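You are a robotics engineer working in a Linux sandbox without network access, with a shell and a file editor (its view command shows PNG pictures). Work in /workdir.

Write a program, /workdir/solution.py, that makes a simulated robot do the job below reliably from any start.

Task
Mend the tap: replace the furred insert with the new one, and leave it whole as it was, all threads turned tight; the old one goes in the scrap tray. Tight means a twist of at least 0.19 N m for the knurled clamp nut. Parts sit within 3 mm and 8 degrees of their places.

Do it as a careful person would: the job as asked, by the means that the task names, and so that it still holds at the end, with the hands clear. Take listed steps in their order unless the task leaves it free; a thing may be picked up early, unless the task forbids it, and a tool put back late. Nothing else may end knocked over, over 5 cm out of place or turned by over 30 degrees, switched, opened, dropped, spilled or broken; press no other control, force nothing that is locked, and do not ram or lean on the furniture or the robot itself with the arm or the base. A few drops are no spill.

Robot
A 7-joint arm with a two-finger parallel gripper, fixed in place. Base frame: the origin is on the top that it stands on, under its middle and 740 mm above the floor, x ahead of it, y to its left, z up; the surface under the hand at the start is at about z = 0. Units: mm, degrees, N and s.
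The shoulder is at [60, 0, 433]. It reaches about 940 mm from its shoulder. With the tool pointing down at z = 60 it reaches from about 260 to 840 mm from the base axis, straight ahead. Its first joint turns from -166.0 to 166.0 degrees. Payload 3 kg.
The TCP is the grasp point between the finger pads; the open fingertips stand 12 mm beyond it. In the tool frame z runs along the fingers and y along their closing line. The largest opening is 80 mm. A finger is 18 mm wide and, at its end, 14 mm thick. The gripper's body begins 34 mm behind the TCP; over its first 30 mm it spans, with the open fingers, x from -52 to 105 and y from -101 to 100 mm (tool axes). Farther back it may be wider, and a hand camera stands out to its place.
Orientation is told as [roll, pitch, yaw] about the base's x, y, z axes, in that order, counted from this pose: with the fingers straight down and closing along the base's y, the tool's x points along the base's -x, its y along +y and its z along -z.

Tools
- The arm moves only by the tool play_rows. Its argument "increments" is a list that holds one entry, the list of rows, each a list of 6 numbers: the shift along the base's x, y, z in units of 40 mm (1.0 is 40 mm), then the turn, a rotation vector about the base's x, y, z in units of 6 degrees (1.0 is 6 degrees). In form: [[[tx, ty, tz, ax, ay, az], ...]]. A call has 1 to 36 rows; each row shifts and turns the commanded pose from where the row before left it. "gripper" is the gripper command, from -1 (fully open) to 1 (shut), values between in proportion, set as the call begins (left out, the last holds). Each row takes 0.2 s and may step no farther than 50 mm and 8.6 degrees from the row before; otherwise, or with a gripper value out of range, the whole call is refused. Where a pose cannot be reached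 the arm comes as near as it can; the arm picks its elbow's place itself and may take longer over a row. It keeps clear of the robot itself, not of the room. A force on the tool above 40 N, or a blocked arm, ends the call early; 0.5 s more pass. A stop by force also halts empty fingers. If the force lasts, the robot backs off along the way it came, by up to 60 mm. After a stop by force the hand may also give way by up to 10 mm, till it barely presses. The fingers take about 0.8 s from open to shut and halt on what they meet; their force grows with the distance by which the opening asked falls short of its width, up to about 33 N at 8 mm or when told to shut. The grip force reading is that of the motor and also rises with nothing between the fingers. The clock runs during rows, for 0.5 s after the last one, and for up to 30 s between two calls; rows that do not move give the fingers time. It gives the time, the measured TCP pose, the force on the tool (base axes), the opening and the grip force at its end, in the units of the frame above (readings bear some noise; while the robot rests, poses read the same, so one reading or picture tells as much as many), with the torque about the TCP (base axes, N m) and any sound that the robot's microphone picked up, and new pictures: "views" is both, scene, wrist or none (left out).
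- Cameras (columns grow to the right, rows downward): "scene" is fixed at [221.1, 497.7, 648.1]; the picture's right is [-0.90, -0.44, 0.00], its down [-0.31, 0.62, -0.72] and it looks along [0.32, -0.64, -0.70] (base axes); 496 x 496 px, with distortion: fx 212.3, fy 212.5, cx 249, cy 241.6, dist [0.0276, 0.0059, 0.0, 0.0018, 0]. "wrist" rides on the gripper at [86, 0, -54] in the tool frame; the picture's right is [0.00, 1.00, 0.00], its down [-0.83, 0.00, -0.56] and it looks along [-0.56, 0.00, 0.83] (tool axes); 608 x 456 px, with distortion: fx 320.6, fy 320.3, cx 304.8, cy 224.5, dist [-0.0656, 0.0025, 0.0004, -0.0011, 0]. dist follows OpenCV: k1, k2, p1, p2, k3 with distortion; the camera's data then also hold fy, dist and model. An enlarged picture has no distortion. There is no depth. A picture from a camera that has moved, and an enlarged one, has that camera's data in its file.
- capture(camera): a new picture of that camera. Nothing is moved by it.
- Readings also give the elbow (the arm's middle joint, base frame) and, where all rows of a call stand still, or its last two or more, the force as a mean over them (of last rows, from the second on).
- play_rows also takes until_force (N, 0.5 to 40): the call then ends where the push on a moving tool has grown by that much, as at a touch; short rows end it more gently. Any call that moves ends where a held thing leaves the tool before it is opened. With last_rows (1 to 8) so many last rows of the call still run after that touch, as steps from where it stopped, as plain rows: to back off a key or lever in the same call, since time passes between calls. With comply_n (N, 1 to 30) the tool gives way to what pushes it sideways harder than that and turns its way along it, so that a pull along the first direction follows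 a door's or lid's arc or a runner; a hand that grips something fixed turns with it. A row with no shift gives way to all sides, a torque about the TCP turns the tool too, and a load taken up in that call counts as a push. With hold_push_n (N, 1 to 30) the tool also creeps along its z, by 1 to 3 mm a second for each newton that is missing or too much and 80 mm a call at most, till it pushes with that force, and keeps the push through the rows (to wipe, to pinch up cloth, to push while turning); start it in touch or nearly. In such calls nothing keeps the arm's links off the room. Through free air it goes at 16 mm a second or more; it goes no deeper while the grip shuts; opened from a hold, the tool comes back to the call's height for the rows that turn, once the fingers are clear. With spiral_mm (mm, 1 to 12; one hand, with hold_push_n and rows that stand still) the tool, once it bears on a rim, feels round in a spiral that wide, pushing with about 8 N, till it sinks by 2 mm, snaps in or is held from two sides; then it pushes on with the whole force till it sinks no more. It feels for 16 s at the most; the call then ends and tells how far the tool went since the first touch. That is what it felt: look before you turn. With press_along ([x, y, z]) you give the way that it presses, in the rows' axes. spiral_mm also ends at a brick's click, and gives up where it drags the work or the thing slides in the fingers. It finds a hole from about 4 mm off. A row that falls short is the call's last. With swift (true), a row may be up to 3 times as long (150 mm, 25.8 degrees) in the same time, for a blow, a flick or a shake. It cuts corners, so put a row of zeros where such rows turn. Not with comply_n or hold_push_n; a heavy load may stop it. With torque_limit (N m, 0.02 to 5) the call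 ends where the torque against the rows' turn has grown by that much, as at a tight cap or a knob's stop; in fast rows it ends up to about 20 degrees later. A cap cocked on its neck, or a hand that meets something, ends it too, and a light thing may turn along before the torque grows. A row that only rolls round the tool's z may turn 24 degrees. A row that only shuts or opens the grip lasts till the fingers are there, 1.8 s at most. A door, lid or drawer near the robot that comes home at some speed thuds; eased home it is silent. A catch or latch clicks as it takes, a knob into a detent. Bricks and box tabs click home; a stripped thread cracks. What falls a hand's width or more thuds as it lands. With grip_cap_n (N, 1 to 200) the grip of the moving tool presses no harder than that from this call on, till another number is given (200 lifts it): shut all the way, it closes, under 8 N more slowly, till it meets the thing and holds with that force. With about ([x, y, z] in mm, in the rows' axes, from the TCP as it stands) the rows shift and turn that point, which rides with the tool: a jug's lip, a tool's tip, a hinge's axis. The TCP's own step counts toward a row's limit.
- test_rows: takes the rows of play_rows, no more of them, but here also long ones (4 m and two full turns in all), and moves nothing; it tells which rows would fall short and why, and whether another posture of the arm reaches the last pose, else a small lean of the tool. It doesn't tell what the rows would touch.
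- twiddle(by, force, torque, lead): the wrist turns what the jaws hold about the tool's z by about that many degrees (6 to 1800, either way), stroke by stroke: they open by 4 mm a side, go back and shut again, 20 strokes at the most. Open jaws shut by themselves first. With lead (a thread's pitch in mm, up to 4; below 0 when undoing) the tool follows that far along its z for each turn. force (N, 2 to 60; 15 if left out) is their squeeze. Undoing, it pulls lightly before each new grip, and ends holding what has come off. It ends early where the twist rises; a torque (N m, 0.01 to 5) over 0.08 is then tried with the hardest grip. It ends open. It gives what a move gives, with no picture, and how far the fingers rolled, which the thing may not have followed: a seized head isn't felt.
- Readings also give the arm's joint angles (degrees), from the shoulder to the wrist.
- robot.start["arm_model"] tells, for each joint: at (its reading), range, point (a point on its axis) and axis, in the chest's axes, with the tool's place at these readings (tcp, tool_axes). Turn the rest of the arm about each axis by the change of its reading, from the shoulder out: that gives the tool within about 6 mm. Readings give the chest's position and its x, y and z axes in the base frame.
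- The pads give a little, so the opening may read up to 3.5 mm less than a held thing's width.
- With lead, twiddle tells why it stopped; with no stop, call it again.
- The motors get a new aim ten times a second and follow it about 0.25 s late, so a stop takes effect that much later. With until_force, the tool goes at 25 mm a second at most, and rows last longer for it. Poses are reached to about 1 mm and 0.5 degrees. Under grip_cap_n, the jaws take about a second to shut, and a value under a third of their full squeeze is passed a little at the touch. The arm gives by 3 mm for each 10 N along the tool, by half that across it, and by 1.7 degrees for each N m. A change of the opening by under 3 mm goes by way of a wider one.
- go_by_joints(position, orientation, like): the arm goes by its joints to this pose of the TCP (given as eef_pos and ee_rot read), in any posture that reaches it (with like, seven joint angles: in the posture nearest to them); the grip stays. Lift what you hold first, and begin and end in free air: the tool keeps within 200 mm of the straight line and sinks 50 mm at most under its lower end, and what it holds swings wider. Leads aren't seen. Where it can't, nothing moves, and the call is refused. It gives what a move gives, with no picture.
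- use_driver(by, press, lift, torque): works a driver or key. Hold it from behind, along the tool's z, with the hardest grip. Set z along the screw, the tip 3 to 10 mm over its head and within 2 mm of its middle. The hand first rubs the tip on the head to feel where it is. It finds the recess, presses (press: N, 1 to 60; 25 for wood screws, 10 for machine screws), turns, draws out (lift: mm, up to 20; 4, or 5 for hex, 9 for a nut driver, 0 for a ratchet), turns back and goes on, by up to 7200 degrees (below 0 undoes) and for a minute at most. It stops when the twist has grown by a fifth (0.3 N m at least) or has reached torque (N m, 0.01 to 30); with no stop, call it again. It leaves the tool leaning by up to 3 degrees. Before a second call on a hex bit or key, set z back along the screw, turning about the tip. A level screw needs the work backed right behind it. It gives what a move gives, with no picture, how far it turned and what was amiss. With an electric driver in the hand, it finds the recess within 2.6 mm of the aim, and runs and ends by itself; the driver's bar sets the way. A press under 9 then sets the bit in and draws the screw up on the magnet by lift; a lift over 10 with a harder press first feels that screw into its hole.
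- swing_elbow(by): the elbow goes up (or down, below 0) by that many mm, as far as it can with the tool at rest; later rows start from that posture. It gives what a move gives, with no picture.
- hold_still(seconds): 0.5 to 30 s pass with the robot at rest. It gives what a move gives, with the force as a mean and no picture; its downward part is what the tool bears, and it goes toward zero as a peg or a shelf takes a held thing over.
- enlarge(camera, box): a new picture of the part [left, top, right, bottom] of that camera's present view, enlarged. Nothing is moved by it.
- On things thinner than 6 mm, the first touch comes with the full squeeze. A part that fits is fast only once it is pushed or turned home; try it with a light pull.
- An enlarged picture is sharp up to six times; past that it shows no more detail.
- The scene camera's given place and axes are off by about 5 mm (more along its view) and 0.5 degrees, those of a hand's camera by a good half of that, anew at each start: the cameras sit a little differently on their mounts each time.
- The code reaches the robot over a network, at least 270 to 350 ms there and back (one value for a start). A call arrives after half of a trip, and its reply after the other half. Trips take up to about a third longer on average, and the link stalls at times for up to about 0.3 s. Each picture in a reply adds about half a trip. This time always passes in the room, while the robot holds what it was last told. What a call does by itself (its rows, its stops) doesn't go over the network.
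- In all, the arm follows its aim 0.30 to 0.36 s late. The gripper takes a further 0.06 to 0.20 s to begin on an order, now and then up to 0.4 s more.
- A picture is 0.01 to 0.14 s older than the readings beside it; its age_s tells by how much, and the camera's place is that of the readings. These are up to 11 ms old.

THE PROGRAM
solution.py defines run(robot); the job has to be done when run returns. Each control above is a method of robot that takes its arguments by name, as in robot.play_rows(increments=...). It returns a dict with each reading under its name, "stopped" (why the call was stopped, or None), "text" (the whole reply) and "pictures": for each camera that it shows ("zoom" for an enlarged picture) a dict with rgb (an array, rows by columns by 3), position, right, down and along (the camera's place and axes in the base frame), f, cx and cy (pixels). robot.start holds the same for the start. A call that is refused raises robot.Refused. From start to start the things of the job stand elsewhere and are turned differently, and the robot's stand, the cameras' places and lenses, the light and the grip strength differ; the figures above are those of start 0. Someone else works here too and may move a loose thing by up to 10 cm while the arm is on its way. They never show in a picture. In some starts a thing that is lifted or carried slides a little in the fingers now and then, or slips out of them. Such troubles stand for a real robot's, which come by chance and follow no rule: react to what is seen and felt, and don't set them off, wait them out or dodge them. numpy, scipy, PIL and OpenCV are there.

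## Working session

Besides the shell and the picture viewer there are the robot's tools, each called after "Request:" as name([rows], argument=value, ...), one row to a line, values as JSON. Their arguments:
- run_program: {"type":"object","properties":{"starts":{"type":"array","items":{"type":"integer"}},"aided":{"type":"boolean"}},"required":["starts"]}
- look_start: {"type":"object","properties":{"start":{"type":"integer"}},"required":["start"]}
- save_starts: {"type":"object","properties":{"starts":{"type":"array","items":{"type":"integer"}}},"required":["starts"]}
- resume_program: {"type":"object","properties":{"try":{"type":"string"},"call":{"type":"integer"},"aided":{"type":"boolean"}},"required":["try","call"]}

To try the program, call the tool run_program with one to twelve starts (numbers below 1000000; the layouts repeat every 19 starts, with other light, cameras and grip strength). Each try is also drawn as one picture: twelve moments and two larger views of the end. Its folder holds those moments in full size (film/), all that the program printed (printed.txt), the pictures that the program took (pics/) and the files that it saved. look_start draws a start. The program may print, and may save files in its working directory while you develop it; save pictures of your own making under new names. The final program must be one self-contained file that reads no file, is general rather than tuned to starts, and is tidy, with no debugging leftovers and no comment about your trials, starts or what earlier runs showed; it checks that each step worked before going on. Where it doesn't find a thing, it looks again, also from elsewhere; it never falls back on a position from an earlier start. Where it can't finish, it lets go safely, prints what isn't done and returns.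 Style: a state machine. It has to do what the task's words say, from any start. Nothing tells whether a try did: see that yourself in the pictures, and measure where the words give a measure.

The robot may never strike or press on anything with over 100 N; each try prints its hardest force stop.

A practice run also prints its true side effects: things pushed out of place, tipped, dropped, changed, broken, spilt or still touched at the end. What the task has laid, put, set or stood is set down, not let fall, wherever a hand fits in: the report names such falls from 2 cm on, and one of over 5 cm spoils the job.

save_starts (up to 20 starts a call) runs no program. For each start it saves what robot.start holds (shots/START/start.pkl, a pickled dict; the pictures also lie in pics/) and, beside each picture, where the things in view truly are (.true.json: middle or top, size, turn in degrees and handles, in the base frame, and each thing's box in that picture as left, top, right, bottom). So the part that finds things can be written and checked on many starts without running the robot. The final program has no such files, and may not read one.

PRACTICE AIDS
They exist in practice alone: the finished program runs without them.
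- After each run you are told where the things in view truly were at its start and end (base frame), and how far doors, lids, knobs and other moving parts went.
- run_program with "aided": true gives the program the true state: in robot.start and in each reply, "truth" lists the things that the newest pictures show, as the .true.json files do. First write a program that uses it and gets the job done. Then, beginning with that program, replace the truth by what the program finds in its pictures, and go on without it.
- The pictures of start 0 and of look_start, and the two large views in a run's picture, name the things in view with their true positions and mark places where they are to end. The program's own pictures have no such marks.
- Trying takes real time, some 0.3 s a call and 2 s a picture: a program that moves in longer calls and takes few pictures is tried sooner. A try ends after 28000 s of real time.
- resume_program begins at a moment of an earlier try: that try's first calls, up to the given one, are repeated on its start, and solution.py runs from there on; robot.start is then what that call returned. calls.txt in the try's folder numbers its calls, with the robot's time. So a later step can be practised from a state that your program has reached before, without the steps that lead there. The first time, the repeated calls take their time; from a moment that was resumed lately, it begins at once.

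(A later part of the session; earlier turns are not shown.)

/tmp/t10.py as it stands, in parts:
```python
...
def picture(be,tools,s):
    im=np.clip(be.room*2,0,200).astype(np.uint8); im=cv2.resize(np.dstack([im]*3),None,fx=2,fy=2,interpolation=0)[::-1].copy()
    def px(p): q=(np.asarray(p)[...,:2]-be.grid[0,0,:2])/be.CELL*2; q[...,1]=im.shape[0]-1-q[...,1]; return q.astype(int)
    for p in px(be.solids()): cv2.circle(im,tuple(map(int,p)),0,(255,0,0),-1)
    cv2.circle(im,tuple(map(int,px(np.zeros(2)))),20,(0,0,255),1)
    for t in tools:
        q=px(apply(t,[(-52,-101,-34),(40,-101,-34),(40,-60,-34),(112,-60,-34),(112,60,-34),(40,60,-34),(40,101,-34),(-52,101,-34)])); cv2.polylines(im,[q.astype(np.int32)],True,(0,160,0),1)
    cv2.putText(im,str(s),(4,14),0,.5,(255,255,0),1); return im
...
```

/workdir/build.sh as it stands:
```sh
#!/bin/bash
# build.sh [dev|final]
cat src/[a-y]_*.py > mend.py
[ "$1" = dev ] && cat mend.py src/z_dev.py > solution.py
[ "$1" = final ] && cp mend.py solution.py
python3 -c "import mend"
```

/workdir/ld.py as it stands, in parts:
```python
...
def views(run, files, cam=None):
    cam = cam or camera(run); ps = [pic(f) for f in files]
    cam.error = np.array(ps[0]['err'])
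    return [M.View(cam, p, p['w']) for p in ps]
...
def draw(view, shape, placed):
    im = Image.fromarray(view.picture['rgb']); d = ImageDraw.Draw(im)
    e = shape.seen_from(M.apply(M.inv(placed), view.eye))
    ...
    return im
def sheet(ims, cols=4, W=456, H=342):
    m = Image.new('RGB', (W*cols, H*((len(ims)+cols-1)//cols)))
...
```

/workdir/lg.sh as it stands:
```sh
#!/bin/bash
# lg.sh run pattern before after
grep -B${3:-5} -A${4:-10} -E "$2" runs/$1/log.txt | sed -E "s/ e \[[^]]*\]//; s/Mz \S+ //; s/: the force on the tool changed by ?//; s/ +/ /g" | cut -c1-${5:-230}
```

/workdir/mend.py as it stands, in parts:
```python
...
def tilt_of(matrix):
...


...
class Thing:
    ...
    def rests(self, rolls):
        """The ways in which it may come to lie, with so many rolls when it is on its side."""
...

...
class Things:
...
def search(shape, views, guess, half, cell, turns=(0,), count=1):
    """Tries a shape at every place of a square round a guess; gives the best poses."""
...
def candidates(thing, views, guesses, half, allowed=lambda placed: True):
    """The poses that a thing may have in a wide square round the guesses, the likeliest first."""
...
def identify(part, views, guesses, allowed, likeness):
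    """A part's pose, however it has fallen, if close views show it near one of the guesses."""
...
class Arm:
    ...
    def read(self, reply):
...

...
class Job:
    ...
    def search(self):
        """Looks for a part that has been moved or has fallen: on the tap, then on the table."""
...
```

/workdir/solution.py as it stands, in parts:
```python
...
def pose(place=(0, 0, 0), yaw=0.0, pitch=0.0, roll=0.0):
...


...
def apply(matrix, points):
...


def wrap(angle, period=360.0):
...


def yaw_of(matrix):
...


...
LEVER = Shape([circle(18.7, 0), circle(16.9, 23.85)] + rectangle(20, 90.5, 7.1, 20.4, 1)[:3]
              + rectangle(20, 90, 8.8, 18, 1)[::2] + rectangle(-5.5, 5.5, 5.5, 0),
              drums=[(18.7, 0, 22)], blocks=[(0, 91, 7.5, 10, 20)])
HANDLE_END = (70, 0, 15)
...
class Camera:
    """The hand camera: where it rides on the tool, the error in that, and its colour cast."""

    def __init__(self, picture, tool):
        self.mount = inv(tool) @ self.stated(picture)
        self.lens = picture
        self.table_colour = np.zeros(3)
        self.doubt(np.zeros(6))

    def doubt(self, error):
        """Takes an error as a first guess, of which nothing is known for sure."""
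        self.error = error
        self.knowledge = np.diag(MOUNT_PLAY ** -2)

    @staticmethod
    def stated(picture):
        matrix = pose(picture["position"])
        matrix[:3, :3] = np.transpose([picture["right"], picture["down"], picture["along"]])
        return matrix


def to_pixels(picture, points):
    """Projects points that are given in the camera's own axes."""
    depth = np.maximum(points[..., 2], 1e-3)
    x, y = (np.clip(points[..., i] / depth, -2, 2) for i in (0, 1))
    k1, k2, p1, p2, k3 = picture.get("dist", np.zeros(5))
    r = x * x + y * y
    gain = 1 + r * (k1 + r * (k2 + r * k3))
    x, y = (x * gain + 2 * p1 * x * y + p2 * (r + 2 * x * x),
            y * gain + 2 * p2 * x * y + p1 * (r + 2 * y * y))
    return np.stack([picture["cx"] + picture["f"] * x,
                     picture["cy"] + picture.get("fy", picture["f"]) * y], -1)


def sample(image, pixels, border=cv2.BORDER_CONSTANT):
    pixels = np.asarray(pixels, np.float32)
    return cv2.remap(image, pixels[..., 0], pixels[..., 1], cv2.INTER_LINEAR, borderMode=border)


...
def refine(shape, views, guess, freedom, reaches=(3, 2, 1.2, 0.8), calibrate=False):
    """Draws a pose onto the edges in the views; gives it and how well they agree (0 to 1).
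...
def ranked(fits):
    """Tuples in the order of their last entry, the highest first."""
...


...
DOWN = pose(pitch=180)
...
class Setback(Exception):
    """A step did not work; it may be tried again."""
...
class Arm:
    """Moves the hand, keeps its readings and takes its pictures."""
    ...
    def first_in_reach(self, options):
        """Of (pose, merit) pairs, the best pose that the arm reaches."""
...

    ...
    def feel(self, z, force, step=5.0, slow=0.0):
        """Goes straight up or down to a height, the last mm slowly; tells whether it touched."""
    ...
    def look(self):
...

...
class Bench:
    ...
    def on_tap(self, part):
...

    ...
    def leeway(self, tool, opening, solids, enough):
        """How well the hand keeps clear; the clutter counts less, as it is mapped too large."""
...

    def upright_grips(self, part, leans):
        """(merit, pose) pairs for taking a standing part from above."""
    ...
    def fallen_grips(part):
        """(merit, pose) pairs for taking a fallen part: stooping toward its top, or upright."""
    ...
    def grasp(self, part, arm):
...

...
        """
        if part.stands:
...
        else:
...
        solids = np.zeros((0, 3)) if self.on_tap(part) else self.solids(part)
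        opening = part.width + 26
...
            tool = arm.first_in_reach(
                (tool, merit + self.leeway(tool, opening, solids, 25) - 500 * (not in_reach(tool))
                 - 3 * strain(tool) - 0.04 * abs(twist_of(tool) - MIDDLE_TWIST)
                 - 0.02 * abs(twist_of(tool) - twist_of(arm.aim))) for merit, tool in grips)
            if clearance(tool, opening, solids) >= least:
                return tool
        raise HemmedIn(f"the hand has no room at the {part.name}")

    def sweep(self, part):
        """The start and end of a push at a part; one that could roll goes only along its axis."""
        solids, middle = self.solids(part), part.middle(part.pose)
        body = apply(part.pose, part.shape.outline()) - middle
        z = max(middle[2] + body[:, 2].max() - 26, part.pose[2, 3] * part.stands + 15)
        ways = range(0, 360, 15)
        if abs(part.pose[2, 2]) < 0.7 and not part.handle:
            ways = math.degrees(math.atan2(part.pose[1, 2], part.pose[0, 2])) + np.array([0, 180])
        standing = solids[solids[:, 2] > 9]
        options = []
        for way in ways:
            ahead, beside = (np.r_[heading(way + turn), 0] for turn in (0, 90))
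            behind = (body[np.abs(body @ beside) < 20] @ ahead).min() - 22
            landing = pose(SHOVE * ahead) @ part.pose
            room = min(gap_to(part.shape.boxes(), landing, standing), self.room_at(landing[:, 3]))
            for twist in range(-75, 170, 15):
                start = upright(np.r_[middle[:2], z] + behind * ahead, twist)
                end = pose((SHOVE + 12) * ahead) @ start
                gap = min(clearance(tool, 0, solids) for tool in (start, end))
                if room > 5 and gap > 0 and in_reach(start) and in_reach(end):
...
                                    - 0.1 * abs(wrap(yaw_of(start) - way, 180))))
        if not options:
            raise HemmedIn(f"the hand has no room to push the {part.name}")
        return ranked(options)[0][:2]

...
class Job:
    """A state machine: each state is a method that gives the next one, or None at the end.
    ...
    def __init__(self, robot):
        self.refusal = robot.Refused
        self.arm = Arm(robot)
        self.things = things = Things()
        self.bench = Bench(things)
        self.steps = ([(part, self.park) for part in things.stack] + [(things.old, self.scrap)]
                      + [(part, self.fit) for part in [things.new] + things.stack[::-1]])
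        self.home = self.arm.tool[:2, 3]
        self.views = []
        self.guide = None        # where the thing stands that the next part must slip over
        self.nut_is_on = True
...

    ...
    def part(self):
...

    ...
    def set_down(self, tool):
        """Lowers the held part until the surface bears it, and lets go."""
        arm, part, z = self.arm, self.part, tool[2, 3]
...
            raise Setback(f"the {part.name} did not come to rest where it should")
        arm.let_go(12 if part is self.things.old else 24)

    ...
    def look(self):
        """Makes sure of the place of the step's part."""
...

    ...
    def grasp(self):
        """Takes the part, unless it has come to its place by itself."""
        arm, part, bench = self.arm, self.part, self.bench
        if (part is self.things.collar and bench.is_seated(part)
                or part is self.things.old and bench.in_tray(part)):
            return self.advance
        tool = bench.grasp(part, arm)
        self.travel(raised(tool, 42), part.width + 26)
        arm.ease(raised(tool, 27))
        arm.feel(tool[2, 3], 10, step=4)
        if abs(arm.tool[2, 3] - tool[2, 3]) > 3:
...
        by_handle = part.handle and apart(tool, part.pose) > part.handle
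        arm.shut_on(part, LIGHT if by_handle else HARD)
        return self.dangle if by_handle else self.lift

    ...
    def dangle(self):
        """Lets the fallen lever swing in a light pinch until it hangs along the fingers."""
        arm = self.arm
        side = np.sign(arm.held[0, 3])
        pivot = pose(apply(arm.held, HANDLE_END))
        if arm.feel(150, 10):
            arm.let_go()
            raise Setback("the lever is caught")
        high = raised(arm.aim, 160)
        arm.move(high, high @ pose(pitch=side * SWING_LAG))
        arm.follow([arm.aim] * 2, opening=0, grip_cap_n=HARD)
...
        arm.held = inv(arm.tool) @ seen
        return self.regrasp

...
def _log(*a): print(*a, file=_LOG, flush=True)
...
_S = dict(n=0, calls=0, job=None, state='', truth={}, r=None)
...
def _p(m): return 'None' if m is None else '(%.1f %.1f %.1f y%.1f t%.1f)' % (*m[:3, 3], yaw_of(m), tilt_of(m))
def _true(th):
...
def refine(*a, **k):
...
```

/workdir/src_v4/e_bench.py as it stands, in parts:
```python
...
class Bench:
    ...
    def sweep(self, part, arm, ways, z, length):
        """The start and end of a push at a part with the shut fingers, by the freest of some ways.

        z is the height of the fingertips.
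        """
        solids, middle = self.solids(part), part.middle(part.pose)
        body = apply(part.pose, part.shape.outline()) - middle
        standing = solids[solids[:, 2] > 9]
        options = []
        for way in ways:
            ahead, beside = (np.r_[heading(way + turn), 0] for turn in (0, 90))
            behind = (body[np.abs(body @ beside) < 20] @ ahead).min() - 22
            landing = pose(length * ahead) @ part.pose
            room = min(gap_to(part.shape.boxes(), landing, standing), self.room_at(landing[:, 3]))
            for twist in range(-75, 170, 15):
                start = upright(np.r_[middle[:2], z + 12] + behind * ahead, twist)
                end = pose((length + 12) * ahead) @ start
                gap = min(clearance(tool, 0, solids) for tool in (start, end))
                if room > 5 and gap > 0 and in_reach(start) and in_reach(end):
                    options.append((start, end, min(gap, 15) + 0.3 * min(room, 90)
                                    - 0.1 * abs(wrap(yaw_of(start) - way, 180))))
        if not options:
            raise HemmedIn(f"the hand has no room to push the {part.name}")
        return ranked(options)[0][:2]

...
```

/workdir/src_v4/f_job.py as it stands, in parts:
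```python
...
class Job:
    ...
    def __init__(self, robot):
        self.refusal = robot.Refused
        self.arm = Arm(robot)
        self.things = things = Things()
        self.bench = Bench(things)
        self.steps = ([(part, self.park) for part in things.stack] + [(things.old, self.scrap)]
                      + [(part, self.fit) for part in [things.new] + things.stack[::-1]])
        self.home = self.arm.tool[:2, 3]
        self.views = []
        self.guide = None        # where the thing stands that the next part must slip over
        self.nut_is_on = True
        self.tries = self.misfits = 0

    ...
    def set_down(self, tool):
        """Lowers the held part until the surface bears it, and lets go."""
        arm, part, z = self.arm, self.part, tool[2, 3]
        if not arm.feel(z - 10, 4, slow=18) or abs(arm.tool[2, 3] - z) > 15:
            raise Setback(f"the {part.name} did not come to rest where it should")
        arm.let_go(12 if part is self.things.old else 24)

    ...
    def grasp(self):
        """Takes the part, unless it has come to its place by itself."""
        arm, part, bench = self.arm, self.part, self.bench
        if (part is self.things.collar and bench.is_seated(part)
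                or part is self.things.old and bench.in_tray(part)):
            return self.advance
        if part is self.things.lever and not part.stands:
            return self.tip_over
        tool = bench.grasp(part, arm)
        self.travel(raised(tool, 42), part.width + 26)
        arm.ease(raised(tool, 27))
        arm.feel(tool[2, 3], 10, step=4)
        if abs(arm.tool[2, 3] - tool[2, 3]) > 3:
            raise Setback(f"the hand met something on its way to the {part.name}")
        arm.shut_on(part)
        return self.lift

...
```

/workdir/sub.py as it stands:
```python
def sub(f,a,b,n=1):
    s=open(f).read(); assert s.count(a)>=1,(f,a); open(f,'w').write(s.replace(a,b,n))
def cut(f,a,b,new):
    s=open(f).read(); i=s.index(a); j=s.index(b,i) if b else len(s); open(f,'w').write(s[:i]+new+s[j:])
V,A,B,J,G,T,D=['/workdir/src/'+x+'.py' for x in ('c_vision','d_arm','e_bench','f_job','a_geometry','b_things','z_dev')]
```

```bash
cd /workdir; cat > /tmp/e3.py <<'E'
from sub import *
sub(J, '''        arm.held = pivot @ pose(pitch=-side * 90) @ inv(pivot) @ arm.held
''', '''        view = arm.look()
        swings = (pivot @ pose(pitch=-side * angle) @ inv(pivot) for angle in range(75, 121, 5))
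        seen, _ = ranked(refine(LEVER, [view], arm.tool @ swing @ arm.held, [2, 2, 2, 2, 2, 2])
                         for swing in swings)[0]
        arm.held = inv(arm.tool) @ seen
''')
sub(J, '''        if not arm.feel(z - 10, 4, slow=18) or abs(arm.tool[2, 3] - z) > 15:
''', '''        borne = arm.feel(z - 10, 4, slow=18) or not part.stands
        if not borne or abs(arm.tool[2, 3] - z) > 15:
''')
sub(J, '''            raise Setback(f"the hand met something on its way to the {part.name}")
        by_handle''', '''            self.bumps += 1
            trouble = Setback if self.bumps % 2 or bench.on_tap(part) else HemmedIn
            raise trouble(f"the hand met something on its way to the {part.name}")
        by_handle''')
sub(J, 'self.tries = self.misfits = 0', 'self.tries = self.misfits = self.bumps = 0', 2)
cut(B, '''    @staticmethod
    def lever_grips(part):''', '''            tool = arm.first_in_reach(
                (tool, merit''', '''    @staticmethod
    def lever_grips(part, spot):
        """(merit, pose) pairs for taking the fallen lever from above at a spot of it."""
        x, y, z = apply(part.pose, spot)
        for turn in (0, 180):
            yield 0, pose((x, y, max(z + 5, 14)), yaw_of(part.pose) + turn) @ DOWN

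    def grasp(self, part, arm):
        """The pose in which to take a part.

        Only where it is short of room does the hand lean, or take the fallen lever by its hub.
        """
        if part.stands:
            choices = [(self.upright_grips(part, (0,)), 8),
                       (self.upright_grips(part, (0, -15, 15, -22, 22, -28, 28)), -6)]
        elif part.handle:
            choices = [(self.lever_grips(part, HANDLE_END), 8),
                       (self.lever_grips(part, (0, 0, part.waist)), 2)]
        else:
            choices = [(self.fallen_grips(part), 2)]
        solids = np.zeros((0, 3)) if self.on_tap(part) else self.solids(part)
        opening = part.width + 26
        for grips, least in choices:
''')
sub(B, '''                    options.append((start, end, min(gap, 15) + 0.3 * min(room, 90)
                                    - 0.1 * abs(wrap(yaw_of(start) - way, 180))))
''', '''                    free = min(self.leeway(tool, 0, solids, 15) for tool in (start, end))
                    options.append((start, end, free + 0.3 * min(room, 90)
                                    - 0.1 * abs(wrap(yaw_of(start) - way, 180))))
''')
E
python3 - < /tmp/e3.py; cat >> hook2.py <<'E'
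_lg = Arm.let_go
def _let_go(self, *a):
    if self.part is not None and not self.part.stands:
        self.look(); _log('    LETGO', _p(self.part.pose), 'mid', apply(self.part.pose, (36.5, 0, 13)), _true(self.part))
    return _lg(self, *a)
Arm.let_go = _let_go
_rg = Job.regrasp
def _regrasp(self):
    p = self.arm.tool @ self.arm.held; _log('    HANG', _p(p), 'mid', apply(p, (36.5, 0, 13)), _true(self.part), _S['ag'][-10:]); return _rg(self)
Job.regrasp = _regrasp
MOST_TRIES = 7
E
./build.sh dev; cat hook.py hook2.py >> solution.py
```

```text
(no output)
```

Request:
run_program(starts=[0,1,2,3,4,6,7,9,10,14], aided=true)

```text
start 0: the program ran to its end; ended at 285 s after 119 calls; force stops 0; side effects: none; picture: runs/043_start0/film.png
truly, at the start (base frame, mm): new insert middle [592.0, 452.0, 14.0], turned -59.0 degrees; tap shroud middle [426.0, 253.0, 121.0], turned 45.0 degrees; heat stop ring middle [425.0, 253.0, 160.0], turned 45.0 degrees; tap lever middle [452.0, 279.0, 176.0], turned 45.0 degrees; scrap tray top [695.0, 272.0, 4.0], turned -80.0 degrees; leaflet middle [484.0, 585.0, 133.0], turned 37.0 degrees
truly, at the end (base frame, mm): new insert middle [592.0, 452.0, 14.0], turned -59.0 degrees; tap cartridge middle [426.0, 253.0, 146.0], turned 45.0 degrees; tap shroud middle [426.0, 253.0, 121.0], turned 45.0 degrees; heat stop ring middle [425.0, 253.0, 160.0], turned 45.0 degrees; tap lever middle [212.0, 384.0, 15.0], turned 141.0 degrees; scrap tray top [695.0, 272.0, 4.0], turned -80.0 degrees; leaflet middle [484.0, 585.0, 133.0], turned 37.0 degrees
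DROP roll
Setback: practice
Setback: the lever did not come to rest where it should
Setback: the lever did not come to rest where it should
Setback: the lever did not come to rest where it should
Setback: the lever did not come to rest where it should
Setback: the lever did not come to rest where it should
Setback: the lever did not come to rest where it should
Not done: take off the lever; take off the heat stop ring; take off the shroud; take off the clamp nut; take off the cartridge; scrap the furred insert; fit the new insert; fit the cartridge; fit the clamp nut; fit the shroud; fit the heat stop ring; fit the lever
end 284.7 calls 119 left 12

start 1: the program ran to its end; ended at 419 s after 181 calls; force stops 0; side effects: none; picture: runs/043_start1/film.png
truly, at the start (base frame, mm): new insert middle [435.0, -280.0, 14.0], turned 18.0 degrees; tap shroud middle [383.0, -494.0, 121.0], turned 135.0 degrees; heat stop ring middle [383.0, -494.0, 160.0], turned 135.0 degrees; tap lever middle [357.0, -467.0, 176.0], turned 135.0 degrees; scrap tray top [309.0, -179.0, 4.0], turned -122.0 degrees
truly, at the end (base frame, mm): new insert middle [435.0, -280.0, 14.0], turned 18.0 degrees; tap cartridge middle [384.0, -494.0, 146.0], turned 135.0 degrees; tap shroud middle [384.0, -494.0, 121.0], turned 146.0 degrees; heat stop ring middle [383.0, -494.0, 160.0], turned 146.0 degrees; tap lever middle [433.0, -685.0, 11.0], turned -56.0 degrees; scrap tray top [309.0, -179.0, 4.0], turned -122.0 degrees
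DROP roll
Setback: practice
Setback: the hand met something on its way to the lever
Setback: the hand met something on its way to the lever
Setback: stopped in row 9: the held thing left the tool; the commanded pose is now the measured one
Setback: the lever did not come to rest where it should
Setback: the lever did not come to rest where it should
Not done: take off the lever; take off the heat stop ring; take off the shroud; take off the clamp nut; take off the cartridge; scrap the furred insert; fit the new insert; fit the cartridge; fit the clamp nut; fit the shroud; fit the heat stop ring; fit the lever
end 419.0 calls 181 left 12

start 2: the program ran to its end; ended at 676 s after 319 calls; force stops 0; side effects: none; picture: runs/043_start2/film.png
truly, at the start (base frame, mm): new insert middle [335.0, 77.0, 14.0], turned -111.0 degrees; tap shroud middle [570.0, -78.0, 121.0], turned 180.0 degrees; heat stop ring middle [570.0, -78.0, 160.0], turned -180.0 degrees; tap lever middle [533.0, -78.0, 176.0], turned 180.0 degrees; scrap tray top [260.0, -108.0, 4.0], turned 180.0 degrees
truly, at the end (base frame, mm): new insert middle [335.0, 77.0, 14.0], turned -111.0 degrees; tap cartridge middle [570.0, -78.0, 146.0], turned -180.0 degrees; tap shroud middle [570.0, -77.0, 121.0], turned -180.0 degrees; heat stop ring middle [570.0, -77.0, 160.0], turned -180.0 degrees; tap lever middle [591.0, -354.0, 15.0], turned -96.0 degrees; scrap tray top [260.0, -108.0, 4.0], turned 180.0 degrees; leaflet middle [326.0, -307.0, 133.0], turned 177.0 degrees; scrap tray middle [260.0, -108.0, 13.0], turned 180.0 degrees
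DROP roll
Setback: practice
DROP high lever 41
Setback: practice
Setback: the lever was not found
Setback: the lever was not found
Not done: take off the lever; take off the heat stop ring; take off the shroud; take off the clamp nut; take off the cartridge; scrap the furred insert; fit the new insert; fit the cartridge; fit the clamp nut; fit the shroud; fit the heat stop ring; fit the lever
end 676.0 calls 319 left 12

start 3: the program ran to its end; ended at 271 s after 110 calls; force stops 0; side effects: none; picture: runs/043_start3/film.png
truly, at the start (base frame, mm): new insert middle [653.0, 414.0, 14.0], turned 62.0 degrees; tap shroud middle [355.0, 324.0, 121.0], turned 45.0 degrees; tap lever middle [381.0, 350.0, 176.0], turned 45.0 degrees; scrap tray top [553.0, 564.0, 4.0], turned 45.0 degrees
truly, at the end (base frame, mm): new insert middle [653.0, 414.0, 14.0], turned 62.0 degrees; tap cartridge middle [355.0, 324.0, 146.0], turned 45.0 degrees; tap shroud middle [355.0, 324.0, 121.0], turned 45.0 degrees; heat stop ring middle [355.0, 323.0, 160.0], turned 45.0 degrees; tap lever middle [260.0, 397.0, 15.0], turned 15.0 degrees; scrap tray top [553.0, 564.0, 4.0], turned 45.0 degrees; scrap tray middle [553.0, 564.0, 13.0], turned 45.0 degrees
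DROP roll
Setback: practice
Setback: the lever did not come to rest where it should
Setback: the lever did not come to rest where it should
Setback: the lever did not come to rest where it should
Setback: the lever did not come to rest where it should
Setback: the lever did not come to rest where it should
Setback: the lever slipped from the fingers
Not done: take off the lever; take off the heat stop ring; take off the shroud; take off the clamp nut; take off the cartridge; scrap the furred insert; fit the new insert; fit the cartridge; fit the clamp nut; fit the shroud; fit the heat stop ring; fit the lever
Setback: the lever slipped from the fingers
end 270.5 calls 110 left 12

start 4: the program ran to its end; ended at 486 s after 224 calls; force stops 0; side effects: none; picture: runs/043_start4/film.png
truly, at the start (base frame, mm): new insert middle [332.0, -108.0, 14.0], turned -124.0 degrees; tap shroud middle [419.0, -458.0, 121.0], turned 135.0 degrees; tap lever middle [393.0, -432.0, 176.0], turned 135.0 degrees; scrap tray top [419.0, -254.0, 4.0], turned 82.0 degrees
truly, at the end (base frame, mm): new insert middle [332.0, -108.0, 14.0], turned -124.0 degrees; tap cartridge middle [419.0, -458.0, 146.0], turned 136.0 degrees; tap shroud middle [419.0, -455.0, 159.0], turned 146.0 degrees; heat stop ring middle [419.0, -453.0, 197.0], turned 143.0 degrees; tap lever middle [377.0, -648.0, 15.0], turned -103.0 degrees; knurled clamp nut middle [419.0, -458.0, 117.0], turned 135.0 degrees; scrap tray top [419.0, -254.0, 4.0], turned 82.0 degrees; scrap tray middle [419.0, -254.0, 13.0], turned 82.0 degrees; leaflet middle [-30.0, -387.0, 133.0], turned 132.0 degrees
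DROP roll
Setback: practice
Setback: the lever was not found
Not done: take off the lever; take off the heat stop ring; take off the shroud; take off the clamp nut; take off the cartridge; scrap the furred insert; fit the new insert; fit the cartridge; fit the clamp nut; fit the shroud; fit the heat stop ring; fit the lever
end 485.4 calls 224 left 12

start 6: the program ran to its end; ended at 683 s after 320 calls; force stops 0; side effects: none; picture: runs/043_start6/film.png
truly, at the start (base frame, mm): new insert middle [431.0, -175.0, 14.0], turned 51.0 degrees; tap shroud middle [454.0, -423.0, 121.0], turned 135.0 degrees; heat stop ring middle [454.0, -423.0, 160.0], turned 135.0 degrees; tap lever middle [428.0, -397.0, 176.0], turned 135.0 degrees; scrap tray top [214.0, -225.0, 4.0], turned 135.0 degrees; leaflet middle [85.0, -428.0, 133.0], turned 154.0 degrees
truly, at the end (base frame, mm): new insert middle [431.0, -175.0, 14.0], turned 51.0 degrees; tap cartridge middle [454.0, -422.0, 146.0], turned 136.0 degrees; tap shroud middle [454.0, -423.0, 121.0], turned 135.0 degrees; heat stop ring middle [453.0, -422.0, 160.0], turned 136.0 degrees; tap lever middle [373.0, -332.0, 78.0], turned 127.0 degrees; scrap tray top [214.0, -225.0, 4.0], turned 135.0 degrees; leaflet middle [85.0, -428.0, 133.0], turned 154.0 degrees; scrap tray middle [214.0, -225.0, 13.0], turned 135.0 degrees
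DROP roll
Setback: practice
DROP high lever 48
Setback: practice
Setback: the lever was not found
Setback: the lever was not found
Not done: take off the lever; take off the heat stop ring; take off the shroud; take off the clamp nut; take off the cartridge; scrap the furred insert; fit the new insert; fit the cartridge; fit the clamp nut; fit the shroud; fit the heat stop ring; fit the lever
end 682.8 calls 320 left 12

start 7: the program ran to its end; ended at 654 s after 292 calls; force stops 0; side effects: none; picture: runs/043_start7/film.png
truly, at the start (base frame, mm): new insert middle [343.0, 496.0, 14.0], turned -122.0 degrees; tap shroud middle [423.0, 383.0, 121.0], turned -135.0 degrees; heat stop ring middle [423.0, 383.0, 160.0], turned -135.0 degrees; tap lever middle [397.0, 357.0, 176.0], turned -135.0 degrees; scrap tray top [225.0, 143.0, 4.0], turned -135.0 degrees; leaflet middle [454.0, -43.0, 133.0], turned -140.0 degrees
truly, at the end (base frame, mm): new insert middle [343.0, 496.0, 14.0], turned -122.0 degrees; tap cartridge middle [423.0, 384.0, 146.0], turned -136.0 degrees; tap shroud middle [423.0, 383.0, 121.0], turned -135.0 degrees; heat stop ring middle [423.0, 384.0, 160.0], turned -136.0 degrees; tap lever middle [401.0, 261.0, 12.0], turned -148.0 degrees; scrap tray top [225.0, 143.0, 4.0], turned -135.0 degrees; leaflet middle [454.0, -43.0, 133.0], turned -140.0 degrees; scrap tray middle [225.0, 143.0, 13.0], turned -135.0 degrees
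DROP roll
Setback: practice
DROP high lever 98
Setback: practice
Setback: the hand has no room at the lever
Setback: the hand has no room at the lever
Setback: the hand has no room at the lever
Setback: the hand has no room at the lever
Setback: the hand has no room at the lever
Setback: the hand has no room at the lever
Not done: take off the lever; take off the heat stop ring; take off the shroud; take off the clamp nut; take off the cartridge; scrap the furred insert; fit the new insert; fit the cartridge; fit the clamp nut; fit the shroud; fit the heat stop ring; fit the lever
end 653.8 calls 292 left 12

start 9: the program ran to its end; ended at 310 s after 146 calls; force stops 0; side effects: none; picture: runs/043_start9/film.png
truly, at the start (base frame, mm): new insert middle [581.0, 458.0, 14.0], turned 153.0 degrees; tap shroud middle [284.0, 395.0, 121.0], turned 45.0 degrees; tap lever middle [310.0, 421.0, 176.0], turned 45.0 degrees; scrap tray top [482.0, 635.0, 4.0], turned 45.0 degrees
truly, at the end (base frame, mm): new insert middle [581.0, 458.0, 14.0], turned 153.0 degrees; tap shroud middle [284.0, 395.0, 121.0], turned 45.0 degrees; heat stop ring middle [284.0, 394.0, 160.0], turned 47.0 degrees; tap lever middle [174.0, 235.0, 11.0], turned -117.0 degrees; scrap tray top [482.0, 635.0, 4.0], turned 45.0 degrees
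DROP roll
Setback: practice
DROP high lever 103
Setback: practice
Setback: a pose was out of reach
Setback: a pose was out of reach
Setback: a pose was out of reach
Setback: a pose was out of reach
Setback: a pose was out of reach
Setback: a pose was out of reach
Not done: take off the lever; take off the heat stop ring; take off the shroud; take off the clamp nut; take off the cartridge; scrap the furred insert; fit the new insert; fit the cartridge; fit the clamp nut; fit the shroud; fit the heat stop ring; fit the lever
end 309.9 calls 146 left 12

start 10: the program ran to its end; ended at 449 s after 199 calls; force stops 0; side effects: none; picture: runs/043_start10/film.png
truly, at the start (base frame, mm): new insert middle [512.0, 261.0, 14.0], turned -48.0 degrees; tap shroud middle [635.0, 171.0, 121.0], turned -135.0 degrees; heat stop ring middle [635.0, 171.0, 160.0], turned -135.0 degrees; tap lever middle [609.0, 145.0, 176.0], turned -135.0 degrees; scrap tray top [437.0, -69.0, 4.0], turned -135.0 degrees
truly, at the end (base frame, mm): new insert middle [495.0, 206.0, 14.0], turned -55.0 degrees; tap cartridge middle [635.0, 171.0, 146.0], turned -134.0 degrees; tap shroud middle [635.0, 171.0, 121.0], turned -135.0 degrees; heat stop ring middle [634.0, 172.0, 160.0], turned -134.0 degrees; tap lever middle [553.0, 224.0, 15.0], turned 47.0 degrees; scrap tray top [437.0, -69.0, 4.0], turned -135.0 degrees; scrap tray middle [437.0, -69.0, 13.0], turned -135.0 degrees
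DROP roll
Setback: practice
Setback: the hand has no room at the lever
Setback: the hand has no room at the lever
Setback: the hand has no room at the lever
Setback: the hand has no room at the lever
Setback: the hand has no room at the lever
Setback: the hand has no room at the lever
Not done: take off the lever; take off the heat stop ring; take off the shroud; take off the clamp nut; take off the cartridge; scrap the furred insert; fit the new insert; fit the cartridge; fit the clamp nut; fit the shroud; fit the heat stop ring; fit the lever
end 448.9 calls 199 left 12

start 14: the program ran to its end; ended at 564 s after 267 calls; force stops 0; side effects: none; picture: runs/043_start14/film.png
truly, at the start (base frame, mm): new insert middle [587.0, 35.0, 14.0], turned 165.0 degrees; tap shroud middle [480.0, 178.0, 121.0], turned 0.0 degrees; tap lever middle [517.0, 178.0, 176.0], turned 0.0 degrees; scrap tray top [790.0, 208.0, 4.0], turned 0.0 degrees
truly, at the end (base frame, mm): new insert middle [663.0, -167.0, 14.0], turned 63.0 degrees; tap cartridge middle [480.0, 178.0, 146.0], turned 0.0 degrees; tap shroud middle [480.0, 178.0, 121.0], turned 0.0 degrees; heat stop ring middle [480.0, 178.0, 160.0], turned 0.0 degrees; tap lever middle [629.0, 10.0, 11.0], turned -28.0 degrees; scrap tray top [790.0, 208.0, 4.0], turned 0.0 degrees; scrap tray middle [790.0, 208.0, 13.0], turned 0.0 degrees
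DROP roll
Setback: practice
Setback: the lever was not found
Setback: the lever was not found
Not done: take off the lever; take off the heat stop ring; take off the shroud; take off the clamp nut; take off the cartridge; scrap the furred insert; fit the new insert; fit the cartridge; fit the clamp nut; fit the shroud; fit the heat stop ring; fit the lever
end 563.5 calls 267 left 12
```

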